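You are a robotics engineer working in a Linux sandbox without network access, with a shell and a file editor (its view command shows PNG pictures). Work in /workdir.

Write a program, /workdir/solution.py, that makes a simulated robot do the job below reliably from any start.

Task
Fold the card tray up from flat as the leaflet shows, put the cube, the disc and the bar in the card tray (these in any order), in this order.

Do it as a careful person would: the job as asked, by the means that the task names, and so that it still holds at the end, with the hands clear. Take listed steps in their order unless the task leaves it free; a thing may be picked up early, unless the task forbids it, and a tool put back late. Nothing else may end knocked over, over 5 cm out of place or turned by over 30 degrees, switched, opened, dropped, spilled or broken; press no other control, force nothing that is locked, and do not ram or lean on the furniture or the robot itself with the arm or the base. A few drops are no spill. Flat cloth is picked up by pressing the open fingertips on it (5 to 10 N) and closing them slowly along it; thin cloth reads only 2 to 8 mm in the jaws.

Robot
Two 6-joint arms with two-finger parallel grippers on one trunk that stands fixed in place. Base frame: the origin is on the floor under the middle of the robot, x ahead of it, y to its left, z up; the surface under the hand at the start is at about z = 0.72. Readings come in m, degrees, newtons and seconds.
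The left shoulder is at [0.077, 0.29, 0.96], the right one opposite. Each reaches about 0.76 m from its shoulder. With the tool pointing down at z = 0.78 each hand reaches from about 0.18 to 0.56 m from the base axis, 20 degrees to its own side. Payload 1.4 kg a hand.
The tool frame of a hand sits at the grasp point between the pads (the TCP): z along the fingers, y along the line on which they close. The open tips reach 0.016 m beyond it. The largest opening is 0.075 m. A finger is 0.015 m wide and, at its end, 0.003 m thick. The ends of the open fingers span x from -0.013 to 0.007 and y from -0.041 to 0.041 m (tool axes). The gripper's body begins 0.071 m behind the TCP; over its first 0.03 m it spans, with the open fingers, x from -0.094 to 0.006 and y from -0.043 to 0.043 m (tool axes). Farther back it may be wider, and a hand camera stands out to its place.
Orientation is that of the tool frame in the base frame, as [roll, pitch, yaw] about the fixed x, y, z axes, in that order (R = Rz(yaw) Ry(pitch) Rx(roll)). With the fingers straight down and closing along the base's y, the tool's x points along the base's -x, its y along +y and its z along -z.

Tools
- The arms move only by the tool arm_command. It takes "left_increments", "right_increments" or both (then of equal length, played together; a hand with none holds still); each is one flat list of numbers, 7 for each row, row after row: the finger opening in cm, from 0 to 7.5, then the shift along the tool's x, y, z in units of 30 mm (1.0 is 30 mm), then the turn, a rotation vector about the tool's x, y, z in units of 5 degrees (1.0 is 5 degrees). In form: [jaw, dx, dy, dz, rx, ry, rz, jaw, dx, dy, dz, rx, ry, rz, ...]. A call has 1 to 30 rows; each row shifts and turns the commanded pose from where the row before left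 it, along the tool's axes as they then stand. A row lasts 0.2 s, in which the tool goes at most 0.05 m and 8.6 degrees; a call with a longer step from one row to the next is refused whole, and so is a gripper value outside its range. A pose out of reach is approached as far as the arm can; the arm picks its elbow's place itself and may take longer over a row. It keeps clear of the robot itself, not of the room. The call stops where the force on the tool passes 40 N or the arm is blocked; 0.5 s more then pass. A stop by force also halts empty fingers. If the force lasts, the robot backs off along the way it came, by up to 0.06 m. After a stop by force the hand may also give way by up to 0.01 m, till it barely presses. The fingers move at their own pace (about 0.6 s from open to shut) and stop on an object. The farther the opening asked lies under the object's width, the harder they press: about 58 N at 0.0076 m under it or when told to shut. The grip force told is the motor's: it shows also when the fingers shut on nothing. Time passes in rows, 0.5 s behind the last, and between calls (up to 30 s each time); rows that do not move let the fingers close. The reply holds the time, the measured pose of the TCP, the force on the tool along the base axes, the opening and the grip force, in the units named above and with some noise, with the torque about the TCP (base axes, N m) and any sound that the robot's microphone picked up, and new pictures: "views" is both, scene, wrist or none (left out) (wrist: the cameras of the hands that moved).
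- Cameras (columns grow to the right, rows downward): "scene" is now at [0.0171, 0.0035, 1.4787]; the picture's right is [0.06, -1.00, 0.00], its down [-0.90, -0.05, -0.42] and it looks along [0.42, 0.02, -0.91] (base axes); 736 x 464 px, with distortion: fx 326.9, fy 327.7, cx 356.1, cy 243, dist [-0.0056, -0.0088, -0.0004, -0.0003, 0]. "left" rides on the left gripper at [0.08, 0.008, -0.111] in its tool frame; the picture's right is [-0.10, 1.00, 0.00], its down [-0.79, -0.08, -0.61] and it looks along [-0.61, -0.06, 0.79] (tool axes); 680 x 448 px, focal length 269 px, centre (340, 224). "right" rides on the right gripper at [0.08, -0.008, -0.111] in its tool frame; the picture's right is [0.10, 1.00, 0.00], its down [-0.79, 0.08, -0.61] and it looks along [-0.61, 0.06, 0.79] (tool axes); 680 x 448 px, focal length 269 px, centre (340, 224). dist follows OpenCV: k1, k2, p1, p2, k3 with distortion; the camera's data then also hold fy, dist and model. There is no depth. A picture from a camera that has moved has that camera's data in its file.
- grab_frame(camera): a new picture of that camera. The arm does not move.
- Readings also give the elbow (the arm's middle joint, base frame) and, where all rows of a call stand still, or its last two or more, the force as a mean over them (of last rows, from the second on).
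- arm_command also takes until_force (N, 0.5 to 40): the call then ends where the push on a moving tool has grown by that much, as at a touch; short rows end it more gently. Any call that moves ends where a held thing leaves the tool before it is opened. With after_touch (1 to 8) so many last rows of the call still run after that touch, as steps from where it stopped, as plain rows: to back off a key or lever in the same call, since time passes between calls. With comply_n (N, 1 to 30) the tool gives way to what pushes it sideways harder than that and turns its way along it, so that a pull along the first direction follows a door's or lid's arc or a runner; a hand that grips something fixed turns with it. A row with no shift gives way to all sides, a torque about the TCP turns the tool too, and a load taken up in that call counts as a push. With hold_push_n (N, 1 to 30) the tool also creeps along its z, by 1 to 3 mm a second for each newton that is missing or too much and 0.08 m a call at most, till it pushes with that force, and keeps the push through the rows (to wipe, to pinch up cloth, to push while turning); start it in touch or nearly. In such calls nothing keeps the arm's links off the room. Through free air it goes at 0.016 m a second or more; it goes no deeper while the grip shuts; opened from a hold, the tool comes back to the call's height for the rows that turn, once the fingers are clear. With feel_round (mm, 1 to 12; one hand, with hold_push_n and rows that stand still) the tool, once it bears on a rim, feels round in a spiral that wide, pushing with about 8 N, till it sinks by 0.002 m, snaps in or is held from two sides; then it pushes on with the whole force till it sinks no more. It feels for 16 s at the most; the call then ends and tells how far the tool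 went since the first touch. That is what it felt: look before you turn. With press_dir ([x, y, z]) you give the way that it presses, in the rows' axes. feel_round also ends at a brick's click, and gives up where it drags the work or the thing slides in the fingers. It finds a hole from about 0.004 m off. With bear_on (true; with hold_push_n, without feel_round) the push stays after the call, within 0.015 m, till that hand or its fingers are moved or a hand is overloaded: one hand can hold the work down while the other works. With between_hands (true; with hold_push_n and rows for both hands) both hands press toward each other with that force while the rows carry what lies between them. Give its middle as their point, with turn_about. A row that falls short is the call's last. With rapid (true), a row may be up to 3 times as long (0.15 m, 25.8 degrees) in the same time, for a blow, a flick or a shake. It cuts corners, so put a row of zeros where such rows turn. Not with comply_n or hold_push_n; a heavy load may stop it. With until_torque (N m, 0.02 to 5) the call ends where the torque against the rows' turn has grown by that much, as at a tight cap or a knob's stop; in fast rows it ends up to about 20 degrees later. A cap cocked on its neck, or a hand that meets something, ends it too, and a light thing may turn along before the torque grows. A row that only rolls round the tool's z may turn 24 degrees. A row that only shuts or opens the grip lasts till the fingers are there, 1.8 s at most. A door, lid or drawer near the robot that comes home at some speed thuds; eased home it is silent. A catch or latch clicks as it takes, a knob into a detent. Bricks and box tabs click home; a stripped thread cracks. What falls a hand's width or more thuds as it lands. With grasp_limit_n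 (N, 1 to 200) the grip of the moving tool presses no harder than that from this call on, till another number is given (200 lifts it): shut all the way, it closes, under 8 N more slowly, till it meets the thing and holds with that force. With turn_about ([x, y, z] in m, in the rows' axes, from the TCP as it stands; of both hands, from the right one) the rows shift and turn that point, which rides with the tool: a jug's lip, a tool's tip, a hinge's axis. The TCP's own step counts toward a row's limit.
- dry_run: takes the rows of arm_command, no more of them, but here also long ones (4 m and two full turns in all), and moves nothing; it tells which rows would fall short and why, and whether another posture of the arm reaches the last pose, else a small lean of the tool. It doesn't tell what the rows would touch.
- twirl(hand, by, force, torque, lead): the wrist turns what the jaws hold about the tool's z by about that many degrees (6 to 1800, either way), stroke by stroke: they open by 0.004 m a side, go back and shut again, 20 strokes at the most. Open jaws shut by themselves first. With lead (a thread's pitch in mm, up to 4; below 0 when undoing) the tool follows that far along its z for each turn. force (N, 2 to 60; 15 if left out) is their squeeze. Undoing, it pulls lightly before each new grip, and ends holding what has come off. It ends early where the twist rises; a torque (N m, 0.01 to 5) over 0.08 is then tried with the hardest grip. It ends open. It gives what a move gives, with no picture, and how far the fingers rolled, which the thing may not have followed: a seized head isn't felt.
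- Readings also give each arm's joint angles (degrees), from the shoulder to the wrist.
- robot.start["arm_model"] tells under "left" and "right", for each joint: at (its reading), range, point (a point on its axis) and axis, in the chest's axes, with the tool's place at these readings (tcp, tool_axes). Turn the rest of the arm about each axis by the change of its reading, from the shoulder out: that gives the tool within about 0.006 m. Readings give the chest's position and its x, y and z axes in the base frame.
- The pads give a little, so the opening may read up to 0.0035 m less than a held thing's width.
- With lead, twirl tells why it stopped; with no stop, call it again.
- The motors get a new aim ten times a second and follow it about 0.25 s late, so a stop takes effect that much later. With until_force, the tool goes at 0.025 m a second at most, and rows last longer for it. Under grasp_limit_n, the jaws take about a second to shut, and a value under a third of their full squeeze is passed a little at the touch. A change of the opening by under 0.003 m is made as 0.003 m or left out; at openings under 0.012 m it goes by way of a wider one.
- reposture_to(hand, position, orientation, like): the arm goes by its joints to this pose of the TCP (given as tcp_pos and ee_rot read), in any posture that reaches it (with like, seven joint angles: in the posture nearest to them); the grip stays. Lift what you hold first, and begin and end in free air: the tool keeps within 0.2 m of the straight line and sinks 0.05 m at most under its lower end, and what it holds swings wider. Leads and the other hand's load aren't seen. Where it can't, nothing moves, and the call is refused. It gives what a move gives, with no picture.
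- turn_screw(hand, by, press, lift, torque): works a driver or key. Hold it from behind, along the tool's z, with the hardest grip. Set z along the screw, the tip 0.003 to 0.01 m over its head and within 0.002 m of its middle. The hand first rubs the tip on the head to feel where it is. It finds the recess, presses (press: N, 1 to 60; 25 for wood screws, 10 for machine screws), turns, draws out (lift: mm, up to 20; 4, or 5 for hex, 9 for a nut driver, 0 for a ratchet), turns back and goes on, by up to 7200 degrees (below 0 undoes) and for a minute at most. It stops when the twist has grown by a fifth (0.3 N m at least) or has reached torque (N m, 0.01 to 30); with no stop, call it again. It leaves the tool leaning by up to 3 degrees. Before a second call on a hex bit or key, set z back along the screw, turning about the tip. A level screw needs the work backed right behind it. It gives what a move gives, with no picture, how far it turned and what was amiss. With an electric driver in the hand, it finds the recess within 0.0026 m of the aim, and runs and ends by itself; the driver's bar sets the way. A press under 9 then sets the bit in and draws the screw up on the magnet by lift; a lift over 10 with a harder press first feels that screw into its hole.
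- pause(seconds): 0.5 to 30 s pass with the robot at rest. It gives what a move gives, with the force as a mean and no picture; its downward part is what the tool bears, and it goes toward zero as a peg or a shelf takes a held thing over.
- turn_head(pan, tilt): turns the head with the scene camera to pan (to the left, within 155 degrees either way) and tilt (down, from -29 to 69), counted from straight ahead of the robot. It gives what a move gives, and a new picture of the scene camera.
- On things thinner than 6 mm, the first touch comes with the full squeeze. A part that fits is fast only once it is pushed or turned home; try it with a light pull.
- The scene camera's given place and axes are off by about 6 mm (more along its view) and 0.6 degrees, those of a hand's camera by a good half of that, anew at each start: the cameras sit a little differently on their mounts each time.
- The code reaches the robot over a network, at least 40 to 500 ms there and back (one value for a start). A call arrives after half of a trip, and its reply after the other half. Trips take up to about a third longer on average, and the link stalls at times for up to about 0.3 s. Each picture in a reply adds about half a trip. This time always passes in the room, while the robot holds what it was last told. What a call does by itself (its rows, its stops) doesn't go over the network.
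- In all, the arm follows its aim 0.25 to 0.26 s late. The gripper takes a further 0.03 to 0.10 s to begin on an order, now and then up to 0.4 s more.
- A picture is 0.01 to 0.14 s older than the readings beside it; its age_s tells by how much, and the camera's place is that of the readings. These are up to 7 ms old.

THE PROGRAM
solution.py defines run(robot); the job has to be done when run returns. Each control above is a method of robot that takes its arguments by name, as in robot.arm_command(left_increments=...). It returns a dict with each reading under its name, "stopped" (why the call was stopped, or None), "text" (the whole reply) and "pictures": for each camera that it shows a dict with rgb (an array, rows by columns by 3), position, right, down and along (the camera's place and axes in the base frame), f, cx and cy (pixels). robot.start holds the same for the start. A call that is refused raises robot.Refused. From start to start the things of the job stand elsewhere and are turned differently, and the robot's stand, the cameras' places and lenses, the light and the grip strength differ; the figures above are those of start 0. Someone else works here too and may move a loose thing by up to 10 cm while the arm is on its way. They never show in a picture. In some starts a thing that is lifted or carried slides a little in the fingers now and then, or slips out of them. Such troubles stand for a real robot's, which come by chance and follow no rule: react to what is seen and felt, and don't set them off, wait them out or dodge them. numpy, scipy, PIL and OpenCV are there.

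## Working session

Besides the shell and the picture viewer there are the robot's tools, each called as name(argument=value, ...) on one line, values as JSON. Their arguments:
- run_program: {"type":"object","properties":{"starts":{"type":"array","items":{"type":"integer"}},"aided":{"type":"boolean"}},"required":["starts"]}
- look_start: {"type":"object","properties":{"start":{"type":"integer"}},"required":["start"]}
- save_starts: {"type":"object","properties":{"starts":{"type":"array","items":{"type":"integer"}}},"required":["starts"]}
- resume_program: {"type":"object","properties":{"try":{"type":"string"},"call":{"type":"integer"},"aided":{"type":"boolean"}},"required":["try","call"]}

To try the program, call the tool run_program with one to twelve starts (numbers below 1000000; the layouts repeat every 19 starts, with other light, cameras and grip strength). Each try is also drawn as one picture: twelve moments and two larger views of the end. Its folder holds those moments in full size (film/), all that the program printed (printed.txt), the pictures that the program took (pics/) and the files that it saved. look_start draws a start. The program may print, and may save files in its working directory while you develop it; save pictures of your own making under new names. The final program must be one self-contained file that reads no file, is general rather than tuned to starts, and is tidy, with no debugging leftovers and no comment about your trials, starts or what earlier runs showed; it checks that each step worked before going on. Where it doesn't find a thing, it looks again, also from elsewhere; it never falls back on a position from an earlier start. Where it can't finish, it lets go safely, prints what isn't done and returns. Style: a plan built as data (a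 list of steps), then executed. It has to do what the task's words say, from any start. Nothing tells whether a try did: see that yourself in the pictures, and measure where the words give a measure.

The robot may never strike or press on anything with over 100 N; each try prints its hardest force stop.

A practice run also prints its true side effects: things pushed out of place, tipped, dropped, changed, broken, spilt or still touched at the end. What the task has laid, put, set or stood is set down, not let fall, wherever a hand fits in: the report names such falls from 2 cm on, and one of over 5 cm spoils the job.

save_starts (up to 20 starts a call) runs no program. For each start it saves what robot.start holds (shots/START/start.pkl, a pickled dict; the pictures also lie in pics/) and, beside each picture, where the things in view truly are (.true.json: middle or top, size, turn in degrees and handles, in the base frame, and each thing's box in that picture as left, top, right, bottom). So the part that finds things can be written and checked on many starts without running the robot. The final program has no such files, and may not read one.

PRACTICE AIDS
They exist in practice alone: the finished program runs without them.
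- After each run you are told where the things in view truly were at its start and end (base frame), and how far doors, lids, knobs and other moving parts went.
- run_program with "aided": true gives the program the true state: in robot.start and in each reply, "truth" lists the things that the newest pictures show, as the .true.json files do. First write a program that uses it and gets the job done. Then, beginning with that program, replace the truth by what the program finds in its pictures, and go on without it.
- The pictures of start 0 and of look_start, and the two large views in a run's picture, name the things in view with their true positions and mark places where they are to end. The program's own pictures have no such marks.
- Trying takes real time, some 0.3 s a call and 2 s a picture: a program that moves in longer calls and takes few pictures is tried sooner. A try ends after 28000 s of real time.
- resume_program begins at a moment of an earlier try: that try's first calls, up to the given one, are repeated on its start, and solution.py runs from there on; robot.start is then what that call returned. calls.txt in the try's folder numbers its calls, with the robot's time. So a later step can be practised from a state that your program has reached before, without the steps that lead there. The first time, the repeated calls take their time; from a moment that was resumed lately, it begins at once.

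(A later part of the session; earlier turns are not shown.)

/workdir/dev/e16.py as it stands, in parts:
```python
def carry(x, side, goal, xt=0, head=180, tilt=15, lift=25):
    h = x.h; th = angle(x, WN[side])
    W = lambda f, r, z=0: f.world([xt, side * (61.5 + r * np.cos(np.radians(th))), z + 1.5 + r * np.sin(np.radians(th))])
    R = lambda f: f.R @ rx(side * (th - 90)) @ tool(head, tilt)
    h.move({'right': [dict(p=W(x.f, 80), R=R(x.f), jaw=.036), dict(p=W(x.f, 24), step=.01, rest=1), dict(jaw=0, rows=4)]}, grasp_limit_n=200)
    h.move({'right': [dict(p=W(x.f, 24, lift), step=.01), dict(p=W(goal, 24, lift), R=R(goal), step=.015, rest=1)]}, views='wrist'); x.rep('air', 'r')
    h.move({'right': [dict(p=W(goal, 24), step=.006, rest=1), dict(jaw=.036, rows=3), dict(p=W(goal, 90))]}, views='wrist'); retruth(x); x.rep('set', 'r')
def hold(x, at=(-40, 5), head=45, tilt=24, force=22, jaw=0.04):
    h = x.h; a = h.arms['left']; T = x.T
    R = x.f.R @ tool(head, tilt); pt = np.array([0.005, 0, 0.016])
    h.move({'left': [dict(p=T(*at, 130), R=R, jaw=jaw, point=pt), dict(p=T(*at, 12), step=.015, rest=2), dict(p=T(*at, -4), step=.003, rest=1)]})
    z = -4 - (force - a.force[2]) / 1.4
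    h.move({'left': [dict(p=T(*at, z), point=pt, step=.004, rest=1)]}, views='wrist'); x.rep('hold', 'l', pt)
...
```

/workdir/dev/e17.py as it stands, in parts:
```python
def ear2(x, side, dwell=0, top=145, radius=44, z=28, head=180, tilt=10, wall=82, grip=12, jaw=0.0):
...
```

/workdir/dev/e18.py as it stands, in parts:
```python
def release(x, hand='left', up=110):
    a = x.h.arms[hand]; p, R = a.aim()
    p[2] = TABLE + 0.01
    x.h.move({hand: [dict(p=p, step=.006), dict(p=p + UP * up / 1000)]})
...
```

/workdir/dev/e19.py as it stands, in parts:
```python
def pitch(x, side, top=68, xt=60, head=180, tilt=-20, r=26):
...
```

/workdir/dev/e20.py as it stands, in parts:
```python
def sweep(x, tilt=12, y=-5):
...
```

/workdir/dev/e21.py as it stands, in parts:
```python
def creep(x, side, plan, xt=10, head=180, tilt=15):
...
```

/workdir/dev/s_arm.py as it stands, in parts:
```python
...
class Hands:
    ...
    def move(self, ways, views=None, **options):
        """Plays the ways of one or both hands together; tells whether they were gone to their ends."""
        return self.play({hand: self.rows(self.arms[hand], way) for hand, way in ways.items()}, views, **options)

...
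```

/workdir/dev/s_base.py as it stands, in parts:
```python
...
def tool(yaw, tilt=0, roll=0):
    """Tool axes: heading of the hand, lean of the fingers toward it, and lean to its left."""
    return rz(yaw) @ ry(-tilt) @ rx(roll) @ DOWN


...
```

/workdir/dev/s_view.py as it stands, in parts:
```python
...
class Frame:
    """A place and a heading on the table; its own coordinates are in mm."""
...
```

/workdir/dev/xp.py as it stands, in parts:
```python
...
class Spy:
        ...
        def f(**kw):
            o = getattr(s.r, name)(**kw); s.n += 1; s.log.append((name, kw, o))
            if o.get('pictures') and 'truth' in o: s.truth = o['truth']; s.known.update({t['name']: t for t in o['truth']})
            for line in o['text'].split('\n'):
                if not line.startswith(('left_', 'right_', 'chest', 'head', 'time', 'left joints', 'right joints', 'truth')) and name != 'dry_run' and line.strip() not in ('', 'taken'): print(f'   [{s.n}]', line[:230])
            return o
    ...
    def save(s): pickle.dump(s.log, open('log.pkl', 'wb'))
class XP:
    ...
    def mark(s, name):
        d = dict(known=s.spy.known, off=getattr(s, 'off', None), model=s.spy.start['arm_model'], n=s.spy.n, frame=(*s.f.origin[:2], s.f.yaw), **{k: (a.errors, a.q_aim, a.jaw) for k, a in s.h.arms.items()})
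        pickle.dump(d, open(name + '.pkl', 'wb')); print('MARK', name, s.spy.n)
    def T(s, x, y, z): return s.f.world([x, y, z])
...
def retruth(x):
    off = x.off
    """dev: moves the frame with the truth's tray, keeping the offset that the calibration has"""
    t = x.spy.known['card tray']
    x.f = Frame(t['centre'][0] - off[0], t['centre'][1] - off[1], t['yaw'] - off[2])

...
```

```bash
cd /workdir/dev; for f in e15.py e16.py e17.py e18.py e19.py e20.py e21.py e22.py; do echo "# --- $f"; cat $f; done; cat s_view.py; cat chain2.py; cat mont.py
```

```text
# --- e15.py
WN = {1: 'back wall', -1: 'front wall'}
def pry(x, side, top, grip, force, xt=10, head=180, tilt=5, c=14, hand='right'):
    h = x.h; a = h.arms[hand]; k = hand[0]; T = x.T; s = side
    th = np.radians(angle(x, WN[side])); edge = 61.5 + 53.4 * np.cos(th) + 1.5 * np.sin(th)
    Rf = lambda r: x.f.R @ rx(side * r) @ tool(head, tilt)
    y = 61.5 - c - 2; jaw = (edge + 4 - y) / 1000; pt = finger(s, jaw); z = -4
    h.move({hand: [dict(p=T(xt, side * y, 30 + 53 * np.sin(th)), R=Rf(-3), jaw=jaw, point=pt), dict(p=T(xt, side * y, 9), step=.01, rest=2), dict(p=T(xt, side * y, z), step=.003, rest=1)]})
    z -= (force - a.force[2]) / 1.4
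    h.move({hand: [dict(p=T(xt, side * y, z), point=pt, step=.004), dict(jaw=0, rows=3, rest=3)]}, grasp_limit_n=grip)
    w0 = a.width; pt = finger(s, w0); y = x.f.local(a.aim(pt)[0])[1] - 3 * side; x.rep(f'shut {w0} {h.reply[hand + "_grip_force"]}', k, pt)
    h.move({hand: [dict(p=T(xt, y, z + max(0, r - 20) * 0.1), point=pt, R=Rf(r), rows=1) for r in np.linspace(-3, top, int(top / 2.5))[1:]] + [dict(rest=1)]}, views='wrist')
    x.rep(f'roll {top} {a.width} {h.reply[hand + "_grip_force"]}', k, finger(s, a.width))
    h.move({hand: [dict(p=T(xt, y, 0), point=pt, jaw=0.075, rows=3, rest=1), dict(p=T(xt, y, 15), point=pt), dict(p=T(xt, y, 70), R=Rf(0), point=pt)]}, views='wrist'); x.rep('off', '')
    retruth(x)
def erect(x, side, top=138, xt=10, head=180, tilt=15, lean=30, hand='right', dwell=0):
    h = x.h; a = h.arms[hand]; k = hand[0]; T = x.T; th = angle(x, WN[side])
    W = lambda a, r: T(xt, side * (61.5 + r * np.cos(np.radians(a))), 1.5 + r * np.sin(np.radians(a)))
    Rw = lambda a: x.f.R @ rx(side * (a - 90)) @ tool(head, tilt)
    first = max(th, 90 - lean); R = Rw(first); p = W(th, 24)
    h.move({hand: [dict(p=p - 0.05 * R[:, 2], R=R, jaw=.036), dict(p=p, step=.01, rest=1), dict(p=W(first, 24), jaw=0, rows=4, rest=2)]}, views='wrist', grasp_limit_n=200); x.rep('grip', k)
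    h.move({hand: [dict(p=W(a, 21), R=Rw(a), step=.01) for a in np.linspace(first, top, 16)] + [dict(rest=2)]}, views='wrist'); x.rep(f'up {top}', k)
    if dwell: h.call('pause', seconds=dwell)
    h.move({hand: [dict(p=W(a, 23), R=Rw(a), step=.01) for a in np.arange(top, 84, -6)] + [dict(jaw=.04, rows=4), dict(p=W(85, 70))]}, views='wrist'); x.rep('open', '')
    retruth(x)
# --- e16.py
def carry(x, side, goal, xt=0, head=180, tilt=15, lift=25):
    h = x.h; th = angle(x, WN[side])
    W = lambda f, r, z=0: f.world([xt, side * (61.5 + r * np.cos(np.radians(th))), z + 1.5 + r * np.sin(np.radians(th))])
    R = lambda f: f.R @ rx(side * (th - 90)) @ tool(head, tilt)
    h.move({'right': [dict(p=W(x.f, 80), R=R(x.f), jaw=.036), dict(p=W(x.f, 24), step=.01, rest=1), dict(jaw=0, rows=4)]}, grasp_limit_n=200)
    h.move({'right': [dict(p=W(x.f, 24, lift), step=.01), dict(p=W(goal, 24, lift), R=R(goal), step=.015, rest=1)]}, views='wrist'); x.rep('air', 'r')
    h.move({'right': [dict(p=W(goal, 24), step=.006, rest=1), dict(jaw=.036, rows=3), dict(p=W(goal, 90))]}, views='wrist'); retruth(x); x.rep('set', 'r')
def hold(x, at=(-40, 5), head=45, tilt=24, force=22, jaw=0.04):
    h = x.h; a = h.arms['left']; T = x.T
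    R = x.f.R @ tool(head, tilt); pt = np.array([0.005, 0, 0.016])
    h.move({'left': [dict(p=T(*at, 130), R=R, jaw=jaw, point=pt), dict(p=T(*at, 12), step=.015, rest=2), dict(p=T(*at, -4), step=.003, rest=1)]})
    z = -4 - (force - a.force[2]) / 1.4
    h.move({'left': [dict(p=T(*at, z), point=pt, step=.004, rest=1)]}, views='wrist'); x.rep('hold', 'l', pt)
def ear(x, side, top=135, radius=40, z=16, head=180, tilt=18, lean=26):
    h = x.h; T = x.T; w = np.radians(angle(x, WN[side]))
    R = lambda a: x.f.R @ rx(-side * np.interp(a, [30, 110], [lean, 0])) @ tool(head, tilt)
    yh = 61.5 + z * np.cos(w)
    P = lambda a, dz=0: T(94.9 + radius * np.cos(np.radians(a)), side * (yh - radius * np.sin(np.radians(a))), z + dz + np.interp(a, [50, 110], [0, 16]))
    h.move({'right': [dict(p=P(-25, 80) + x.f.R @ [0, side * .03, 0], R=R(0), jaw=0), dict(p=P(-25), step=.015, rest=1)]}, views='wrist'); x.rep('beside', 'r')
    for lo, hi in ((-15, 25), (35, 65), (75, 105), (115, top)):
        h.move({'right': [dict(p=P(a), R=R(a), rows=1) for a in np.linspace(lo, hi, 5)] + [dict(rest=1)]}, views='wrist'); x.rep(str(hi), 'r')
    h.move({'right': [dict(p=P(a), rows=1) for a in np.linspace(top - 10, 70, 8)] + [dict(p=P(60, 90))]}, views='wrist'); x.rep('off', 'r')
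# --- e17.py
def ear2(x, side, dwell=0, top=145, radius=44, z=28, head=180, tilt=10, wall=82, grip=12, jaw=0.0):
    h = x.h; T = x.T; a = h.arms['right']
    Wf = lambda w: rx(side * (w - 90))
    R = lambda al, w=wall: x.f.R @ Wf(w) @ tool(head - side * al, tilt)
    P = lambda al, w=wall, z=z: T(*(Wf(w) @ [radius * np.cos(np.radians(al)), -side * radius * np.sin(np.radians(al)), z] + [94.9, side * 61.5, 1.5]))
    w0 = angle(x, WN[side]); a0 = 8
    h.move({'right': [dict(p=P(0, w0, 90), R=R(a0), jaw=0.036), dict(p=P(0, w0), step=.012, rest=1), dict(p=P(a0), jaw=jaw, rows=4, rest=2)]}, views='wrist', grasp_limit_n=grip); x.rep(f'grip {a.width}', 'r')
    for lo, hi in ((14, top),):
        h.move({'right': [dict(p=P(al), R=R(al), rows=1) for al in np.linspace(lo, hi, 22)] + [dict(rest=1)]}, views='wrist'); x.rep(f'{hi} {a.width}', 'r')
    if dwell: h.call("pause", seconds=dwell)
    h.move({"right": [dict(p=P(al), R=R(al), rows=1) for al in np.arange(top - 7, 86, -7)] + [dict(jaw=.03, rows=4), dict(p=P(90, z=95))]}, views='wrist'); x.rep('off', '')
# --- e18.py
def release(x, hand='left', up=110):
    a = x.h.arms[hand]; p, R = a.aim()
    p[2] = TABLE + 0.01
    x.h.move({hand: [dict(p=p, step=.006), dict(p=p + UP * up / 1000)]})
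def pry_end(x, top, grip, force, tilt=5, xi=142):
    h = x.h; a = h.arms['right']; T = x.T
    Rf = lambda r: x.f.R @ ry(-r) @ tool(90, tilt)
    jaw = 0.074; pt = finger(1, jaw); z = -4
    h.move({'right': [dict(p=T(xi, 0, 80), R=Rf(-3), jaw=jaw, point=pt), dict(p=T(xi, 0, 9), step=.01, rest=2), dict(p=T(xi, 0, z), step=.003, rest=1)]})
    z -= (force - a.force[2]) / 1.4
    h.move({'right': [dict(p=T(xi, 0, z), point=pt, step=.004), dict(jaw=0, rows=3, rest=3)]}, grasp_limit_n=grip)
    w0 = a.width; pt = finger(1, w0); xx = x.f.local(a.aim(pt)[0])[0] - 3; x.rep(f'shut {w0} {h.reply["right_grip_force"]}', 'r', pt)
    for lo, hi in zip([-3] + top, top):
        h.move({'right': [dict(p=T(xx, 0, z + max(0, r - 20) * 0.1), point=pt, R=Rf(r), rows=1) for r in np.linspace(lo, hi, int((hi - lo) / 2.5))[1:]] + [dict(rest=1)]}, views='wrist')
        x.rep(f'roll {hi} {a.width} {h.reply["right_grip_force"]}', 'r', finger(1, a.width))
    h.move({'right': [dict(p=T(xx, 0, 0), point=pt, jaw=0.075, rows=3, rest=1), dict(p=T(xx, 0, 15), point=pt), dict(p=T(xx, 0, 80), R=Rf(0), point=pt)]}, views='wrist'); x.rep('off', '')
# --- e19.py
def pitch(x, side, top=68, xt=60, head=180, tilt=-20, r=26):
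    h = x.h; T = x.T; th = angle(x, WN[side]); hinge = np.array([98.3, 0, 0])
    W = lambda r: np.array([xt, side * (61.5 + r * np.cos(np.radians(th))), 1.5 + r * np.sin(np.radians(th))])
    P = lambda b, r=r: T(*(ry(b) @ (W(r) - hinge) + hinge + (0, 0, b / 40)))
    R = lambda b: x.f.R @ ry(b) @ rx(side * (th - 90)) @ tool(head, tilt)
    h.move({'right': [dict(p=P(0, 90), R=R(0), jaw=.036), dict(p=P(0), step=.01, rest=1), dict(jaw=0, rows=4)]}, grasp_limit_n=200)
    for lo, hi in ((0, 30), (30, 50), (50, top)):
        h.move({'right': [dict(p=P(b), R=R(b), rows=1) for b in np.linspace(lo, hi, 8)[1:]] + [dict(rest=1)]}, views='wrist'); x.rep(f'pitch {hi}', 'r')
    h.move({'right': [dict(p=P(b), R=R(b), rows=1) for b in np.linspace(top, 0, 16)[1:]] + [dict(rest=1), dict(jaw=.036, rows=3), dict(p=P(0, 100))]}, views='wrist'); x.rep('off', ''); retruth(x)
# --- e20.py
def sweep(x, tilt=12, y=-5):
    h = x.h; T = x.T; a = h.arms['right']
    R = lambda r: x.f.R @ ry(r) @ tool(90, tilt)
    leg = lambda X, Z, r, jaw, **k: dict(p=T(X, y, Z), R=R(r), jaw=jaw, point=finger(1, jaw), **k)
    th = angle(x, 'right outer wall'); c, s = lambda d: np.cos(np.radians(d)), lambda d: np.sin(np.radians(d))
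    def go(tag, legs, **o):
        h.move({'right': legs + [dict(rest=1)]}, views='wrist', **o); x.rep(f'{tag} {a.width}', 'r', finger(1, a.width))
    X0 = 98.3 + 112 * c(th) + 18
    go('behind', [leg(X0, 130, 20, .012), leg(X0, 111 * s(th) - 30, 20, .012, step=.015)], grasp_limit_n=200)
    for lo, hi in ((th, 60), (60, 90)):
        go(f'up {hi}', [leg(102 + 109 * c(p), 111 * s(p) - np.interp(p, [30, 90], [30, 20]), 20, .012, rows=1) for p in np.linspace(lo, hi, 8)])
    for lo, hi in ((0, 45), (45, 90), (90, 120), (120, 150)):
        legs = []
        for b in np.linspace(lo, hi, 7)[1:]:
            X, Z = np.interp(b, [45, 90, 150], [97, 101, 99]) - 36 * s(b) + 5 * c(b), 56 + 36 * c(b) + 3 * s(b); r = np.interp(b, [90, 150], [20, 0])
            legs.append(leg(X, Z, r, max(.012, (110 - X) / 1000 / c(r)) if b > 60 else .04, rows=1))
        go(f'over {hi}', legs)
    go('shut', [dict(p=T(95, y, 20), point=TIP, R=R(0), jaw=0, rows=4, rest=3)], grasp_limit_n=25)
    go('hard', [dict(jaw=0, rows=4)], grasp_limit_n=200)
    go('off', [dict(jaw=.035, rows=4), dict(p=T(95, y, 110))])
# --- e21.py
def creep(x, side, plan, xt=10, head=180, tilt=15):
    h = x.h; T = x.T
    for top, dwell in plan:
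        th = angle(x, WN[side])
        W = lambda a, r: T(xt, side * (61.5 + r * np.cos(np.radians(a))), 1.5 + r * np.sin(np.radians(a)))
        Rw = lambda a: x.f.R @ rx(side * (a - 90)) @ tool(head, tilt)
        h.move({'right': [dict(p=W(th, 70), R=Rw(th), jaw=.036), dict(p=W(th, 24), step=.012), dict(jaw=0, rows=4)] + [dict(p=W(a, 22), R=Rw(a), step=.01) for a in np.linspace(th, top, 12)] + [dict(rest=2)]}, views='wrist', grasp_limit_n=200); m = angle(x, WN[side]), angle(x, 'left ' + WN[side][:-4] + 'ear'), x.f.R.T @ h.arms['right'].force
        for _ in range(dwell // 30): h.call('pause', seconds=30)
        h.move({'right': [dict(p=W(a, 23), R=Rw(a), step=.01) for a in np.arange(top, 84, -6)] + [dict(jaw=.04, rows=4), dict(p=W(85, 70))]}, views='wrist')
        print(top, dwell, m, '->', angle(x, WN[side])); retruth(x)
# --- e22.py
def overfold(x, side, top=150, lean=30, xt=10, head=180, tilt=15, dwell=30):
    h = x.h; T = x.T; a = h.arms['right']; th = angle(x, WN[side]); c, s = lambda d: np.cos(np.radians(d)), lambda d: np.sin(np.radians(d))
    W = lambda a, r, n=0: T(xt, side * (61.5 + r * c(a) + n * s(a)), 1.5 + r * s(a) - n * c(a))
    Rw = lambda a: x.f.R @ rx(side * (a - 90)) @ tool(head, tilt)
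    out = 1 if (Rw(90)[:, 1] @ x.f.R[:, 1]) * side > 0 else -1
    pt = lambda jaw: TIP + (0, out * jaw / 2, 0)
    k = 90 + lean
    h.move({'right': [dict(p=W(th, 70), R=Rw(th), jaw=.036), dict(p=W(th, 27), step=.012), dict(jaw=0, rows=4)] + [dict(p=W(b, 27), R=Rw(b), step=.01) for b in np.linspace(th, k, 8)]}, views='wrist', grasp_limit_n=200); x.rep('k', 'r')
    gap = lambda b: (27 * s(b - k) + 7) / 1000
    leg = lambda b, dz=0: dict(p=W(b, 28, 1.5) - UP * dz / 1000, point=pt(gap(b)), jaw=gap(b), rows=1)
    h.move({'right': [leg(b, (b - k) / 5) for b in np.linspace(k, top, 12)] + [dict(rest=2)]}, views='wrist'); x.rep(f'top {a.width}', 'r', pt(a.width))
    if dwell: h.call('pause', seconds=dwell)
    h.move({'right': [leg(b) for b in np.linspace(top, k, 8)] + [dict(p=W(b, 28), R=Rw(b), point=TIP, jaw=.012, rows=1) for b in np.linspace(k, 90, 8)] + [dict(jaw=.04, rows=3), dict(p=W(90, 85))]}, views='wrist'); x.rep('off', ''); retruth(x)
class View:
    """A picture with its camera."""

    def __init__(self, picture):
        self.rgb = picture['rgb']
        self.pos = np.array(picture['position'], float)
        self.R = Rotation.from_matrix(np.array([picture[k] for k in ('right', 'down', 'along')]).T).as_matrix()
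        self.f = np.array([picture['f'], picture.get('fy', picture['f'])])
        self.c = np.array([picture['cx'], picture['cy']]) - 0.5
        self.dist = picture.get('dist')
        smooth = cv2.GaussianBlur(self.rgb.astype(np.float32), (0, 0), 0.7)
        self.light = smooth.mean(2)
        self.warm = smooth[..., 0] - smooth[..., 2]
        self.hue = self.warm / (smooth[..., 0] + smooth[..., 2] + 8)     # card above 0, table below

    def project(self, points, pos=None, R=None):
        d = (points - (self.pos if pos is None else pos)) @ (self.R if R is None else R)
        z = np.maximum(d[..., 2], 1e-3)
        x, y = d[..., 0] / z, d[..., 1] / z
        if self.dist is not None:
            k1, k2, p1, p2, k3 = self.dist
            r = np.minimum(x * x + y * y, 3.0)
            g = 1 + r * (k1 + r * (k2 + r * k3))
            x, y = x * g + 2 * p1 * x * y + p2 * (r + 2 * x * x), y * g + p1 * (r + 2 * y * y) + 2 * p2 * x * y
        return np.stack([x, y], -1) * self.f + self.c

    @staticmethod
    def at(image, uv):
        return map_coordinates(image, [uv[..., 1], uv[..., 0]], order=1, cval=np.nan)


class Frame:
    """A place and a heading on the table; its own coordinates are in mm."""

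    def __init__(self, x, y, yaw):
        self.origin, self.yaw, self.R = np.array([x, y, TABLE]), yaw, rz(yaw)

    def world(self, points):
        return np.asarray(points, float) @ self.R.T / 1000 + self.origin

    def local(self, points):
        return (points - self.origin) @ self.R * 1000

    def moved(self, dx, dy, dyaw):
        return Frame(self.origin[0] + dx, self.origin[1] + dy, self.yaw + dyaw)


CARD = 3.0
# A quarter of the flat blank's outline, from the middle of a long wall to the middle of an end.
BLANK = np.array([(0, 114.9), (92, 114.9), (98, 112.7), (127.8, 110.7), (152.8, 96.9), (152.8, 70),
                  (156, 59), (209.7, 56), (209.7, 46), (209.7, 18), (209.7, 0)])
QUARTERS = ((1, 1), (-1, 1), (-1, -1), (1, -1))


def blank_edges():
    """Points along the flat blank's outline, with their outward normals."""
    points, normals = [], []
    for a, b, count in zip(BLANK, BLANK[1:], (12, 0, 5, 4, 5, 0, 8, 2, 0, 4)):
        t = unit(b - a)
        for k in (np.arange(count) + 0.7) / (count + 0.4):
            for sx, sy in QUARTERS:
                points.append([*(a + k * (b - a)) * (sx, sy), 0])
                normals.append([-t[1] * sx, t[0] * sy, 0])
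    return np.array(points), np.array(normals)


def blank_mask(xy, grow=0):
    x, y = np.abs(xy[..., 0]) - grow, np.abs(xy[..., 1]) - grow
    return (x < 209.7) & (y < np.interp(x, BLANK[:8, 0] + np.arange(8) * 1e-3, BLANK[:8, 1]))


def locate_blank(view, near=None, span=0.14):
    """The flat blank's frame, by matching its shape against the colours on the table, and how well it fits."""
    cell = 0.004
    mid, half = ((0.42, -0.13), 0.52) if near is None else (near.origin[:2], 0.25 + span)
    steps = np.arange(-half, half, cell)
    x, y = np.meshgrid(steps + mid[0], steps + mid[1], indexing='ij')
    hue = np.nan_to_num(view.at(view.hue, view.project(np.stack([x, y, x * 0 + TABLE], -1))))
    score = (hue > 0.17).astype(np.float32) - (hue < -0.1)
    grid = np.stack(np.meshgrid(*[np.arange(-60, 61) * cell * 1000] * 2, indexing='ij'), -1)
    best = (-np.inf, None)
    for yaw in np.arange(-225, -45, 2.0):
        local = grid @ rz(yaw)[:2, :2]
        inside = blank_mask(local)
        match = cv2.matchTemplate(score, 2 * inside.astype(np.float32) - blank_mask(local, 20), cv2.TM_CCORR)
        i, j = np.unravel_index(match.argmax(), match.shape)
        if match[i, j] / inside.sum() > best[0]:
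            best = (match[i, j] / inside.sum(), Frame(x[i + 60, 0], y[0, j + 60], yaw))
    return best[1], best[0]


def card_edges(view, uv, normal, reach):
    """Looks along each normal for the step from card to table."""
    s = np.arange(-reach - 4, reach + 4.1, 0.5)
    line = uv[:, None] + s[None, :, None] * normal[:, None]
    warm, hue = view.at(view.warm, line), view.at(view.hue, line)
    inner, outer, s = hue[:, :-16], hue[:, 16:], s[8:-8]
    step = np.nan_to_num(warm[:, 6:-10] - warm[:, 10:-6])
    score = step * ((inner > 0.1) & (outer < -0.04) & (inner - outer > 0.3)) * (1 - 0.5 * (s / (reach + 1)) ** 2)
    i, k = np.arange(len(uv)), np.clip(score.argmax(1), 1, len(s) - 2)
    a, b, c = step[i, k - 1], step[i, k], step[i, k + 1]
    shift = s[k] + 0.5 * np.clip(0.5 * (a - c) / np.minimum(a - 2 * b + c, -1e-6), -1, 1)
    return uv + shift[:, None] * normal, score[i, k] > 6


def trace_blank(view, frame, reaches=(16, 8, 4, 3, 3)):
    """The blank's outline in a picture: points of the blank, where each lies, and the outline's normal there."""
    points, normals = blank_edges()
    x = np.zeros(6)
    out = normals @ frame.R.T
    points[:, 2] = np.where(((view.pos - frame.world(points)) * out).sum(1) > 0, 0, CARD)
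    P = frame.world(points)

    def seen(x, P):
        return view.project(P, view.pos + x[:3], rot(x[3:]) @ view.R)

    for reach in reaches:
        uv = seen(x, P)
        normal = unit(seen(x, P + 0.002 * np.cross(out, UP)) - uv)[:, ::-1] * (1, -1)
        normal *= np.sign(((seen(x, P + 0.002 * out) - uv) * normal).sum(1))[:, None]
        hit, found = card_edges(view, uv, normal, reach)
        if found.sum() < 20:
            return None

        def misses(x):
            return np.concatenate([((seen(x, P) - hit) * normal).sum(1)[found], x[:3] / 0.03, x[3:] / 0.15])

        x = least_squares(misses, x, loss='cauchy', f_scale=max(0.5, reach / 5), x_scale=[1e-3] * 3 + [5e-3] * 3).x
    good = found & (np.abs(((seen(x, P) - hit) * normal).sum(1)) < 1)
    if good.sum() < max(30, 0.75 * found.sum()):
        return None
    return points[good], hit[good], normal[good]


def fingertip(light, guess):
    """Where the dark point of a finger lies in a picture, within some pixels of a guess."""
    zoom, half = 4, 26
    u0, v0 = np.round(guess).astype(int) - half
    patch = cv2.resize(light[v0:v0 + 2 * half, u0:u0 + 2 * half], None, fx=zoom, fy=zoom, interpolation=cv2.INTER_CUBIC)
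    dark, bright = np.percentile(patch, 4), np.percentile(patch, 60)
    for _ in range(2):
        labels, boxes = cv2.connectedComponentsWithStats((patch < (dark + bright) / 2).astype(np.uint8))[1:3]
        rising = [k for k in range(1, len(boxes)) if boxes[k, 1] + boxes[k, 3] == len(patch) and boxes[k, 1] > 0]
        if not rising or bright < 1.25 * dark:
            return None
        finger = labels == max(rising, key=lambda k: boxes[k, 4])
        top = finger.any(1).argmax()
        rows = slice(top + 4 * zoom, top + 10 * zoom)
        if not 3 * zoom < finger[rows].sum(1).mean() < 16 * zoom:
            return None
        grown, shrunk = (f(finger.astype(np.uint8), np.ones((5 * zoom, 5 * zoom))) > 0 for f in (cv2.dilate, cv2.erode))
        dark = np.median(patch[:top + 20 * zoom][shrunk[:top + 20 * zoom]]) if shrunk[:top + 20 * zoom].any() else dark
        bright = np.median(patch[~grown])
    u = np.nonzero(finger[top + 2 * zoom:top + 6 * zoom])[1].mean()
    return np.array([u0 + (u + 0.5) / zoom - 0.5, v0 + top / zoom - 0.5])


def turns(axis, angles):
    """Turns about x, y or z (0, 1, 2) by any array of angles in radians."""
    c, s = np.cos(angles), np.sin(angles)
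    R = np.zeros(np.shape(angles) + (3, 3))
    i, j = (axis + 1) % 3, (axis + 2) % 3
    R[..., axis, axis], R[..., i, i], R[..., j, j], R[..., j, i], R[..., i, j] = 1, c, c, s, -s
    return R


class Chain:
    """The six joints of an arm, sized from the model that the robot gives. Takes one pose or arrays of them."""
    USED = [0, 1, 3, 4, 5, 6]

    def __init__(self, start, hand):
        model = start['arm_model'][hand]
        chest, sense = UP * round(start['chest position'][2], 3), np.array([model['axis'][0][2], 1, 1, 1, 1, 1])
        q = np.radians(model['at'])[self.USED] * sense
        self.range = np.sort(np.radians(model['range'])[self.USED] * sense[:, None])
        points = np.array(model['point'])[self.USED] + chest
        self.foot = np.array([*points[0, :2], points[1, 2]])
        shoulder, elbow, wrist, last = (points[1:5] - self.foot) @ turns(2, q[0])
        self.out, self.upper, self.fore = shoulder[0], np.linalg.norm(elbow - shoulder), np.linalg.norm(wrist - elbow)
        self.bend = np.arctan2(*(wrist - elbow)[::2]) - q[1] - q[2]
        self.drop, self.hand = (last - wrist) @ turns(1, q[1:4].sum())[:, 2], np.zeros(3)
        self.hand = np.array(model['tool_axes']) @ (model['tcp'] + chest - self.forward(q)[0])

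    def forward(self, q):
        """The TCP, the tool's axes, the places of shoulder, elbow, wrist and wrist centre, and the wrist's axes."""
        q = np.moveaxis(q, -1, 0)
        swing = turns(2, q[0])
        places = [self.foot + self.out * swing[..., 0]]
        for length, angle in ((self.upper, q[1]), (self.fore, q[1] + q[2] + self.bend), (self.drop, q[1:4].sum(0))):
            link = swing @ turns(1, angle)
            places.append(places[-1] + length * link[..., 2])
        R = link @ turns(0, q[4] - np.pi / 2) @ turns(2, q[5])
        return places[-1] + R @ self.hand, R, np.stack(places, -2), link

    def inverse(self, p, R):
        """The joint angles for a pose, and how many degrees they have to spare (below 0: out of reach)."""
        centre = p - R @ self.hand - self.foot
        swing = np.arctan2(centre[..., 1], centre[..., 0])
        M = turns(2, -swing) @ R
        pitch = np.arctan2(M[..., 0, 2], M[..., 2, 2]) % (2 * np.pi)
        r = np.hypot(centre[..., 0], centre[..., 1]) - self.out - self.drop * np.sin(pitch)
        z = centre[..., 2] - self.drop * np.cos(pitch)
        cos = (r * r + z * z - self.upper ** 2 - self.fore ** 2) / (2 * self.upper * self.fore)
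        elbow = np.arccos(np.clip(cos, -1, 1))
        lift = np.arctan2(r, z) - np.arctan2(self.fore * np.sin(elbow), self.upper + self.fore * np.cos(elbow))
        q = np.stack([swing, lift, elbow - self.bend, pitch - lift - elbow + self.bend,
                      np.pi / 2 - np.arcsin(np.clip(M[..., 1, 2], -1, 1)), np.arctan2(M[..., 1, 0], M[..., 1, 1])], -1)
        spare = np.degrees(np.minimum(q - self.range[:, 0], self.range[:, 1] - q).min(-1))
        return q, np.minimum(spare, (0.96 - cos) * 100)
import sys
from PIL import Image, ImageDraw
def mont(files, out, cols=2, scale=1.0, crop=None):
    ims=[]
    for f in files:
        im=Image.open(f).convert('RGB')
        if crop: im=im.crop(crop)
        im=im.resize((int(im.width*scale),int(im.height*scale)),Image.LANCZOS)
        ImageDraw.Draw(im).text((4,4),f.split('/')[-1],fill=(255,255,0)); ims.append(im)
    w=max(i.width for i in ims); h=max(i.height for i in ims)
    W=Image.new('RGB',(w*cols,h*((len(ims)+cols-1)//cols)))
    for j,im in enumerate(ims): W.paste(im,((j%cols)*w,(j//cols)*h))
    W.save(out)
if __name__=='__main__':
    import argparse
    a=argparse.ArgumentParser(); a.add_argument('files',nargs='+'); a.add_argument('-c',type=int,default=2); a.add_argument('-s',type=float,default=1); a.add_argument('-o',default='/workdir/tmp/a.png'); a.add_argument('--crop',default=None)
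    a=a.parse_args(); mont(a.files,a.o,a.c,a.s,tuple(map(int,a.crop.split(','))) if a.crop else None)
```

```bash
cd /workdir; cat runs/037_start10/printed.txt | cut -c1-260 | head -80; ls runs/037_start10 runs/037_start10/film
```

```text
149 30 (144.5, -13.8, array([-1.6,  1.5,  9.2])) -> 88.2
149 30 (139.7, -6.7, array([ 9.3, -8.5, 31.1])) -> 83.5
 58 air: r aim [ 32.4 -40.3  50.5] at [ 35.4 -40.6  50.2] F [ 0.6 -0.1 -1. ] | bw=83 fw=76 lfe=-12 rfe=-12 tray [ 6.9 14.6 14. ] 27 10
 59 set: r aim [ -1.8 -66.3  91.3] at [ -3.7 -62.2  90.3] F [-0.6  0.  -2.6] | bw=83 fw=86 lfe=-12 rfe=-12 tray [0. 0. 1.] 0 0
 62 hold: l aim [-58.   -0.  -13.4] at [-60.8  -1.7  -1. ] F [-6.6 -9.8 23.9] | bw=83 fw=86 lfe=-12 rfe=-12 tray [0. 0. 1.] 0 0
MARK held 62
 63 grip 0.0123: r aim [138.5  57.8  29.9] at [140.8  56.6  29. ] F [-0.7  1.4 -1.1] | bw=83 fw=86 lfe=-12 rbe=6 tray [0. 0. 1.] -1 0
 64 50 0.0028: r aim [123.2  30.4  32.3] at [125.4  29.5  31.3] F [-0.4  3.  -3.1] | bw=85 fw=86 lfe=-12 rbe=49 rfe=-12 tray [0. 0. 1.] -1 0
 65 100 0.0028: r aim [87.3 20.8 33.2] at [88.  20.  33.1] F [ 3.8 -4.7 -0.6] | bw=84 fw=86 lfe=-12 rbe=99 rfe=-12 tray [0. 0. 1.] -1 0
 66 142 0.0032: r aim [60.2 37.  31.8] at [60.5 37.  31.6] F [ 2.9 -4.7 -2.5] | bw=83 fw=86 lfe=-12 rbe=141 rfe=-12 tray [0.7 1.2 1. ] -1 0
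 67 off: | bw=84 fw=86 lfe=-12 rbe=74 rfe=-12 tray [0.7 1.2 1. ] -1 0
 68 grip 0.0028: r aim [132.5 -58.7  29.9] at [133.2 -58.1  30.7] F [-1.1 -0.6  0.2] | bw=84 fw=84 lfe=-12 rbe=74 rfe=8 tray [1.7 1.5 1. ] -1 0
 69 50 0.0024: r aim [119.3 -34.9  31.9] at [120.2 -34.7  32.8] F [ 2.4 -2.8  4.6] | bw=84 fw=84 lfe=-12 rbe=74 rfe=49 tray [1.7 1.5 1. ] -1 0
 70 100 0.0024: r aim [ 88.3 -26.7  32.7] at [ 89.9 -26.3  33.8] F [ 2.6 -3.1  1. ] | bw=84 fw=84 lfe=-12 rbe=74 rfe=99 tray [1.7 1.5 1. ] -1 0
 71 135 0.0024: r aim [ 68.  -37.2  31.7] at [ 69.5 -36.3  33.1] F [-0.4  0.3  1.6] | bw=84 fw=84 lfe=-12 rbe=74 rfe=134 tray [1.7 1.5 1. ] -1 0
 72 off: | bw=84 fw=85 lfe=-12 rbe=74 rfe=70 tray [2.6 1.7 1. ] -1 0
MARK ears 72
 76 pitch 30: r aim [ 78.8 -63.9  43.6] at [ 90.4 -67.1  43.6] F [-2.6  0.3  0.8] | bw=84 fw=84 lfe=-12 rbe=73 rfe=70 row=24 rwt=3 tray [25.8 -3.  49. ] -1 27
 77 pitch 50: r aim [ 94.7 -63.9  48.2] at [101.9 -65.6  46.6] F [-1.1  2.2  0.8] | bw=79 fw=84 lfe=-12 rbe=77 rfe=81 row=47 tray [42.  -1.5 76. ] -1 48
 78 pitch 68: r aim [109.4 -63.9  47.5] at [112.9 -64.5  46.4] F [ 0.6 -1.2  4.2] | bw=77 fw=85 lfe=-12 rbe=82 rfe=85 row=64 tray [63.9 -1.5 94. ] -1 67
 79 off: | bw=77 fw=84 lfe=-12 rbe=73 rfe=73 row=28 tray [-2.2  0.4  1. ] 1 0
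 82 hold: l aim [-55.   -0.  -14.8] at [-57.8  -1.4  -1.4] F [ -6.8 -10.6  27.3] | bw=77 fw=84 lfe=-12 rfe=73 row=28 tray [-0.3  1.   1. ] 0 0
MARK held2 82
 83 behind 0.0123: r aim [215.1  -5.   22. ] at [218.8  -6.9  21.3] F [-0.5 -1.1  2.8] | bw=77 fw=84 lfe=-12 rfe=73 row=28 tray [0. 0. 1.] 0 0
 84 up 60 0.0119: r aim [156.5  -5.   71.1] at [158.9  -6.8  68.3] F [ 1.4  0.4 -4.4] | bw=76 fw=79 lfe=-12 rbe=77 rfe=79 riw=4 row=53 rwt=4 tray [0. 0. 1.] 0 0
 85 up 90 0.0119: r aim [102.  -5.  91.] at [108.   -7.4  88.6] F [ 1.6 -1.6 -0.8] | bw=76 fw=78 lfe=-12 rbe=87 rfe=87 riw=5 row=82 rwt=6 tray [1.  0.3 1. ] 0 0
 86 over 45 0.0399: r aim [75.1 -5.  83.6] at [79.5 -6.9 85. ] F [ 1.7 -0.7  5.1] | bw=76 fw=78 lfe=-12 rbe=97 rfe=98 riw=13 row=92 rwt=20 tray [1.  0.3 1. ] 0 0
 87 over 90 0.0469: r aim [65.5 -5.  58.8] at [63.3 -6.7 62.5] F [1.5 0.1 5.4] | bw=77 fw=79 lfe=-12 rbe=101 rfe=98 riw=15 row=91 rwt=63 tray [1.  0.3 1. ] 0 0
 88 over 120 0.0437: r aim [66.6 -5.  40.5] at [62.6 -6.  43.1] F [ 2.4 -2.8  6.2] | bw=77 fw=80 lfe=-12 rbe=97 rfe=97 riw=67 row=92 rwt=49 tray [1.  0.3 1. ] 0 0
 89 over 150 0.0329: r aim [76.9 -5.  26.3] at [69.6 -3.7 30.2] F [-0.3 -1.1  5.9] | bw=78 fw=80 lfe=-12 rbe=90 rfe=90 riw=92 row=89 rwt=46 tray [1.  0.3 1. ] 0 0
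 90 shut 0.0199: r aim [84.1 -7.  19.6] at [80.8 -4.3 25.2] F [-0.3  0.3 16.2] | bw=80 fw=80 lfe=-12 rbe=89 rfe=89 riw=112 row=89 rwt=45 tray [0.7 1.2 1. ] 0 0
 91 hard 0.008: r aim [90.  -7.  19.6] at [90.7 -4.3 23.6] F [-1.6 -0.   8.3] | bw=81 fw=82 lfe=-12 rbe=90 rfe=90 riw=123 row=90 rwt=55 tray [0.7 1.2 1. ] 0 0
 92 off 0.035: r aim [ 76.5  -7.  109.6] at [ 78.4  -7.5 107.3] F [-0.7  2.5 -2.7] | bw=82 fw=82 lfe=-12 rbe=80 rfe=80 riw=68 row=50 rwt=32 tray [1.7 1.5 1. ] 0 0
MARK end1 92
runs/037_start10:
calls.txt
ears.pkl
end1.pkl
film
film.png
held.pkl
held2.pkl
log.pkl
pics
printed.txt
solution.py

runs/037_start10/film:
00_186s.png
01_196s.png
02_227s.png
03_240s.png
04_274s.png
05_290s.png
06_324s.png
07_343s.png
08_363s.png
09_382s.png
10_404s.png
11_404s.png
```

View /workdir/runs/037_start10/film.png

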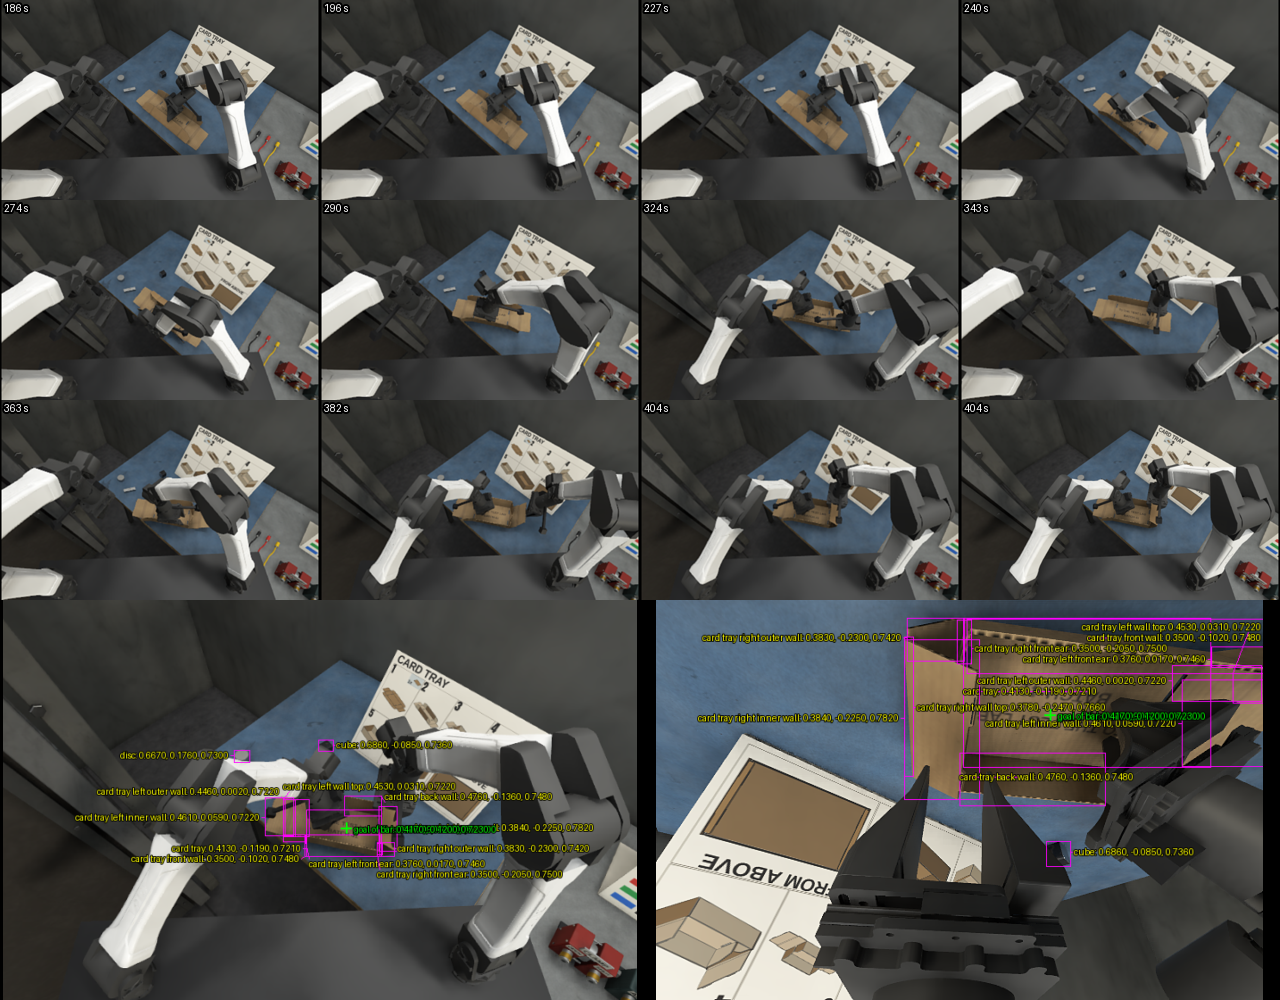

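```bash
cd /workdir; cat runs/038_start10/printed.txt | cut -c1-260 | head -60; tail -30 runs/037_start10/solution.py
```

```text
 48 k: r aim [ 10.  -48.   24.9] at [  8.9 -42.   26.8] F [ 3.2 -1.5  4.5] | bw=72 fw=118 tray [-2.6  7.2  1. ] -2 0
 49 top 0.0206: r aim [ 10.  -38.   10.8] at [ 10.9 -41.8  14.9] F [ 1.8 -3.   3.5] | bw=72 fw=99 tray [-0.3 32.6  1. ] -2 0
 51 off: | bw=72 fw=73 tray [2.3 6.3 1. ] 0 0
 52 k: r aim [10.  48.  24.9] at [13.1 42.9 26.6] F [-0.1 -0.8  3.4] | bw=119 fw=73 tray [-0.2 -5.7  2. ] 2 0
 53 top 0.0203: r aim [10.  37.9 10.8] at [10.2 40.6 16.6] F [0.7 1.2 4.9] | bw=98 fw=72 tray [ -1.2 -33.9   1. ] 1 0
 55 off: | bw=74 fw=72 tray [-6.6 -6.1  1. ] -1 0
 57 air: r aim [ 36.8 -37.1  49.3] at [ 41.8 -37.3  50.3] F [-4.8 -0.5 -3.8] | bw=73 fw=63 tray [ 8.2 23.2 13. ] 28 9
 58 set: r aim [ -0.2 -88.3  87.1] at [ -5.9 -87.9  88.1] F [ 0.5  1.7 -3.5] | bw=73 fw=72 tray [0. 0. 1.] 0 0
MARK placed 58
 61 hold: l aim [-120.    -0.   -12.6] at [-122.4   -1.3   -1. ] F [-4.2 -7.5 24.5] | bw=73 fw=72 tray [0. 0. 2.] 0 0
MARK held 61
 62 grip 0.0091: r aim [138.5  56.4  29.7] at [139.6  58.2  30.2] F [ 0.6  0.7 -1.7] | bw=83 fw=72 rbe=11 tray [0. 0. 2.] 0 0
 63 153 0.0028: r aim [55.7 42.5 30.2] at [53.5 43.7 32.4] F [ 0.8 -4.9 -1.3] | bw=87 fw=72 rbe=153 tray [0. 0. 3.] 0 1
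 65 off: | bw=74 fw=72 rbe=92 tray [0. 0. 2.] 0 0
 66 grip 0.008: r aim [132.5 -57.2  29.7] at [133.8 -61.7  30.6] F [-0.2 -1.1  0.6] | bw=74 fw=75 rbe=92 rfe=8 tray [0. 0. 1.] 0 0
 67 152 0.0024: r aim [ 61.3 -44.6  30.1] at [ 61.2 -44.   31.6] F [ 1.4 -1.2  1.5] | bw=74 fw=87 rbe=91 rfe=151 tray [1.  0.3 1. ] 0 0
 69 off: | bw=74 fw=73 rbe=91 rfe=91 tray [1.  0.3 1. ] 0 0
MARK ears 69
    h = x.h; T = x.T
    for top, dwell in plan:
        th = angle(x, WN[side])
        W = lambda a, r: T(xt, side * (61.5 + r * np.cos(np.radians(a))), 1.5 + r * np.sin(np.radians(a)))
        Rw = lambda a: x.f.R @ rx(side * (a - 90)) @ tool(head, tilt)
        h.move({'right': [dict(p=W(th, 70), R=Rw(th), jaw=.036), dict(p=W(th, 24), step=.012), dict(jaw=0, rows=4)] + [dict(p=W(a, 22), R=Rw(a), step=.01) for a in np.linspace(th, top, 12)] + [dict(rest=2)]}, views='wrist', grasp_limit_n=200); m = angle(x, WN[side]), angle(x, 'left ' + WN[side][:-4] + 'ear'), x.f.R.T @ h.arms['right'].force
        for _ in range(dwell // 30): h.call('pause', seconds=30)
        h.move({'right': [dict(p=W(a, 23), R=Rw(a), step=.01) for a in np.arange(top, 84, -6)] + [dict(jaw=.04, rows=4), dict(p=W(85, 70))]}, views='wrist')
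        print(top, dwell, m, '->', angle(x, WN[side])); retruth(x)
def run(robot):
    x = XP(robot, '/workdir/runs/026_start10/walls.pkl'); h = x.h; T = x.T
    try:
        creep(x, -1, [(149, 30)]); h.move({'right': [dict(p=T(10, 0, 110), R=x.f.R @ tool(180, 15))]})
        creep(x, 1, [(149, 30)]); h.move({'right': [dict(p=T(10, 0, 110), R=x.f.R @ tool(180, 15))]})
        carry(x, -1, Frame(0.405, -0.115, -105))
        h.move({'right': [dict(p=T(60, -60, 120)), dict(p=T(140, 0, 120), R=x.f.R @ tool(180, 18))]})
        hold(x, at=(-58, 0), head=20, tilt=29); retruth(x)
        x.mark('held')
        ear2(x, 1, top=142, wall=85); ear2(x, -1, head=0, tilt=10, radius=38, top=135, wall=85)
        x.mark('ears')
        release(x); h.move({'left': [dict(p=np.array([0.3, 0.2, 0.95]), R=tool(-40, 15))]}, views='wrist'); retruth(x)
        pitch(x, -1)
        h.move({'right': [dict(p=T(130, -30, 150)), dict(p=T(200, 0, 140), R=x.f.R @ tool(90, 12))]})
        hold(x, at=(-55, 0), head=20, tilt=29); retruth(x)
        x.mark('held2')
        sweep(x)
        x.mark('end1')
    except Trouble as e: print(e)
    finally:
        x.spy.save()
```

```bash
cd /workdir/dev; cat > r.py <<'EOF'
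def run(robot):
    x = XP(robot, '/workdir/runs/026_start10/walls.pkl'); h = x.h; T = x.T
    try:
        creep(x, -1, [(149, 30)]); h.move({'right': [dict(p=T(10, 0, 110), R=x.f.R @ tool(180, 15))]})
        creep(x, 1, [(149, 30)]); h.move({'right': [dict(p=T(10, 0, 110), R=x.f.R @ tool(180, 15))]})
        carry(x, -1, Frame(0.405, -0.125, -105))
        x.mark('placed')
        h.move({'right': [dict(p=T(60, -60, 120)), dict(p=T(140, 0, 120), R=x.f.R @ tool(180, 18))]})
        hold(x, at=(-120, 0), head=40, tilt=22); retruth(x)
        x.mark('held')
        ear2(x, 1, 30, top=153, wall=88); ear2(x, -1, 30, head=0, tilt=12, radius=38, top=152, wall=88)
        x.mark('ears')
        release(x); h.move({'left': [dict(p=np.array([0.3, 0.2, 0.95]), R=tool(-40, 15))]}, views='wrist'); retruth(x)
        pitch(x, -1)
        x.mark('pitched')
        h.move({'right': [dict(p=T(130, -30, 150)), dict(p=T(200, 0, 140), R=x.f.R @ tool(90, 12))]})
        hold(x, at=(-55, 0), head=20, tilt=29); retruth(x)
        x.mark('held2')
        sweep(x)
        x.mark('end1')
    except Trouble as e: print(e)
    finally:
        x.spy.save()
EOF
./mk.sh e15.py e16.py e17.py e18.py e19.py e20.py e21.py e22.py r.py
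```

```text
(no output)
```

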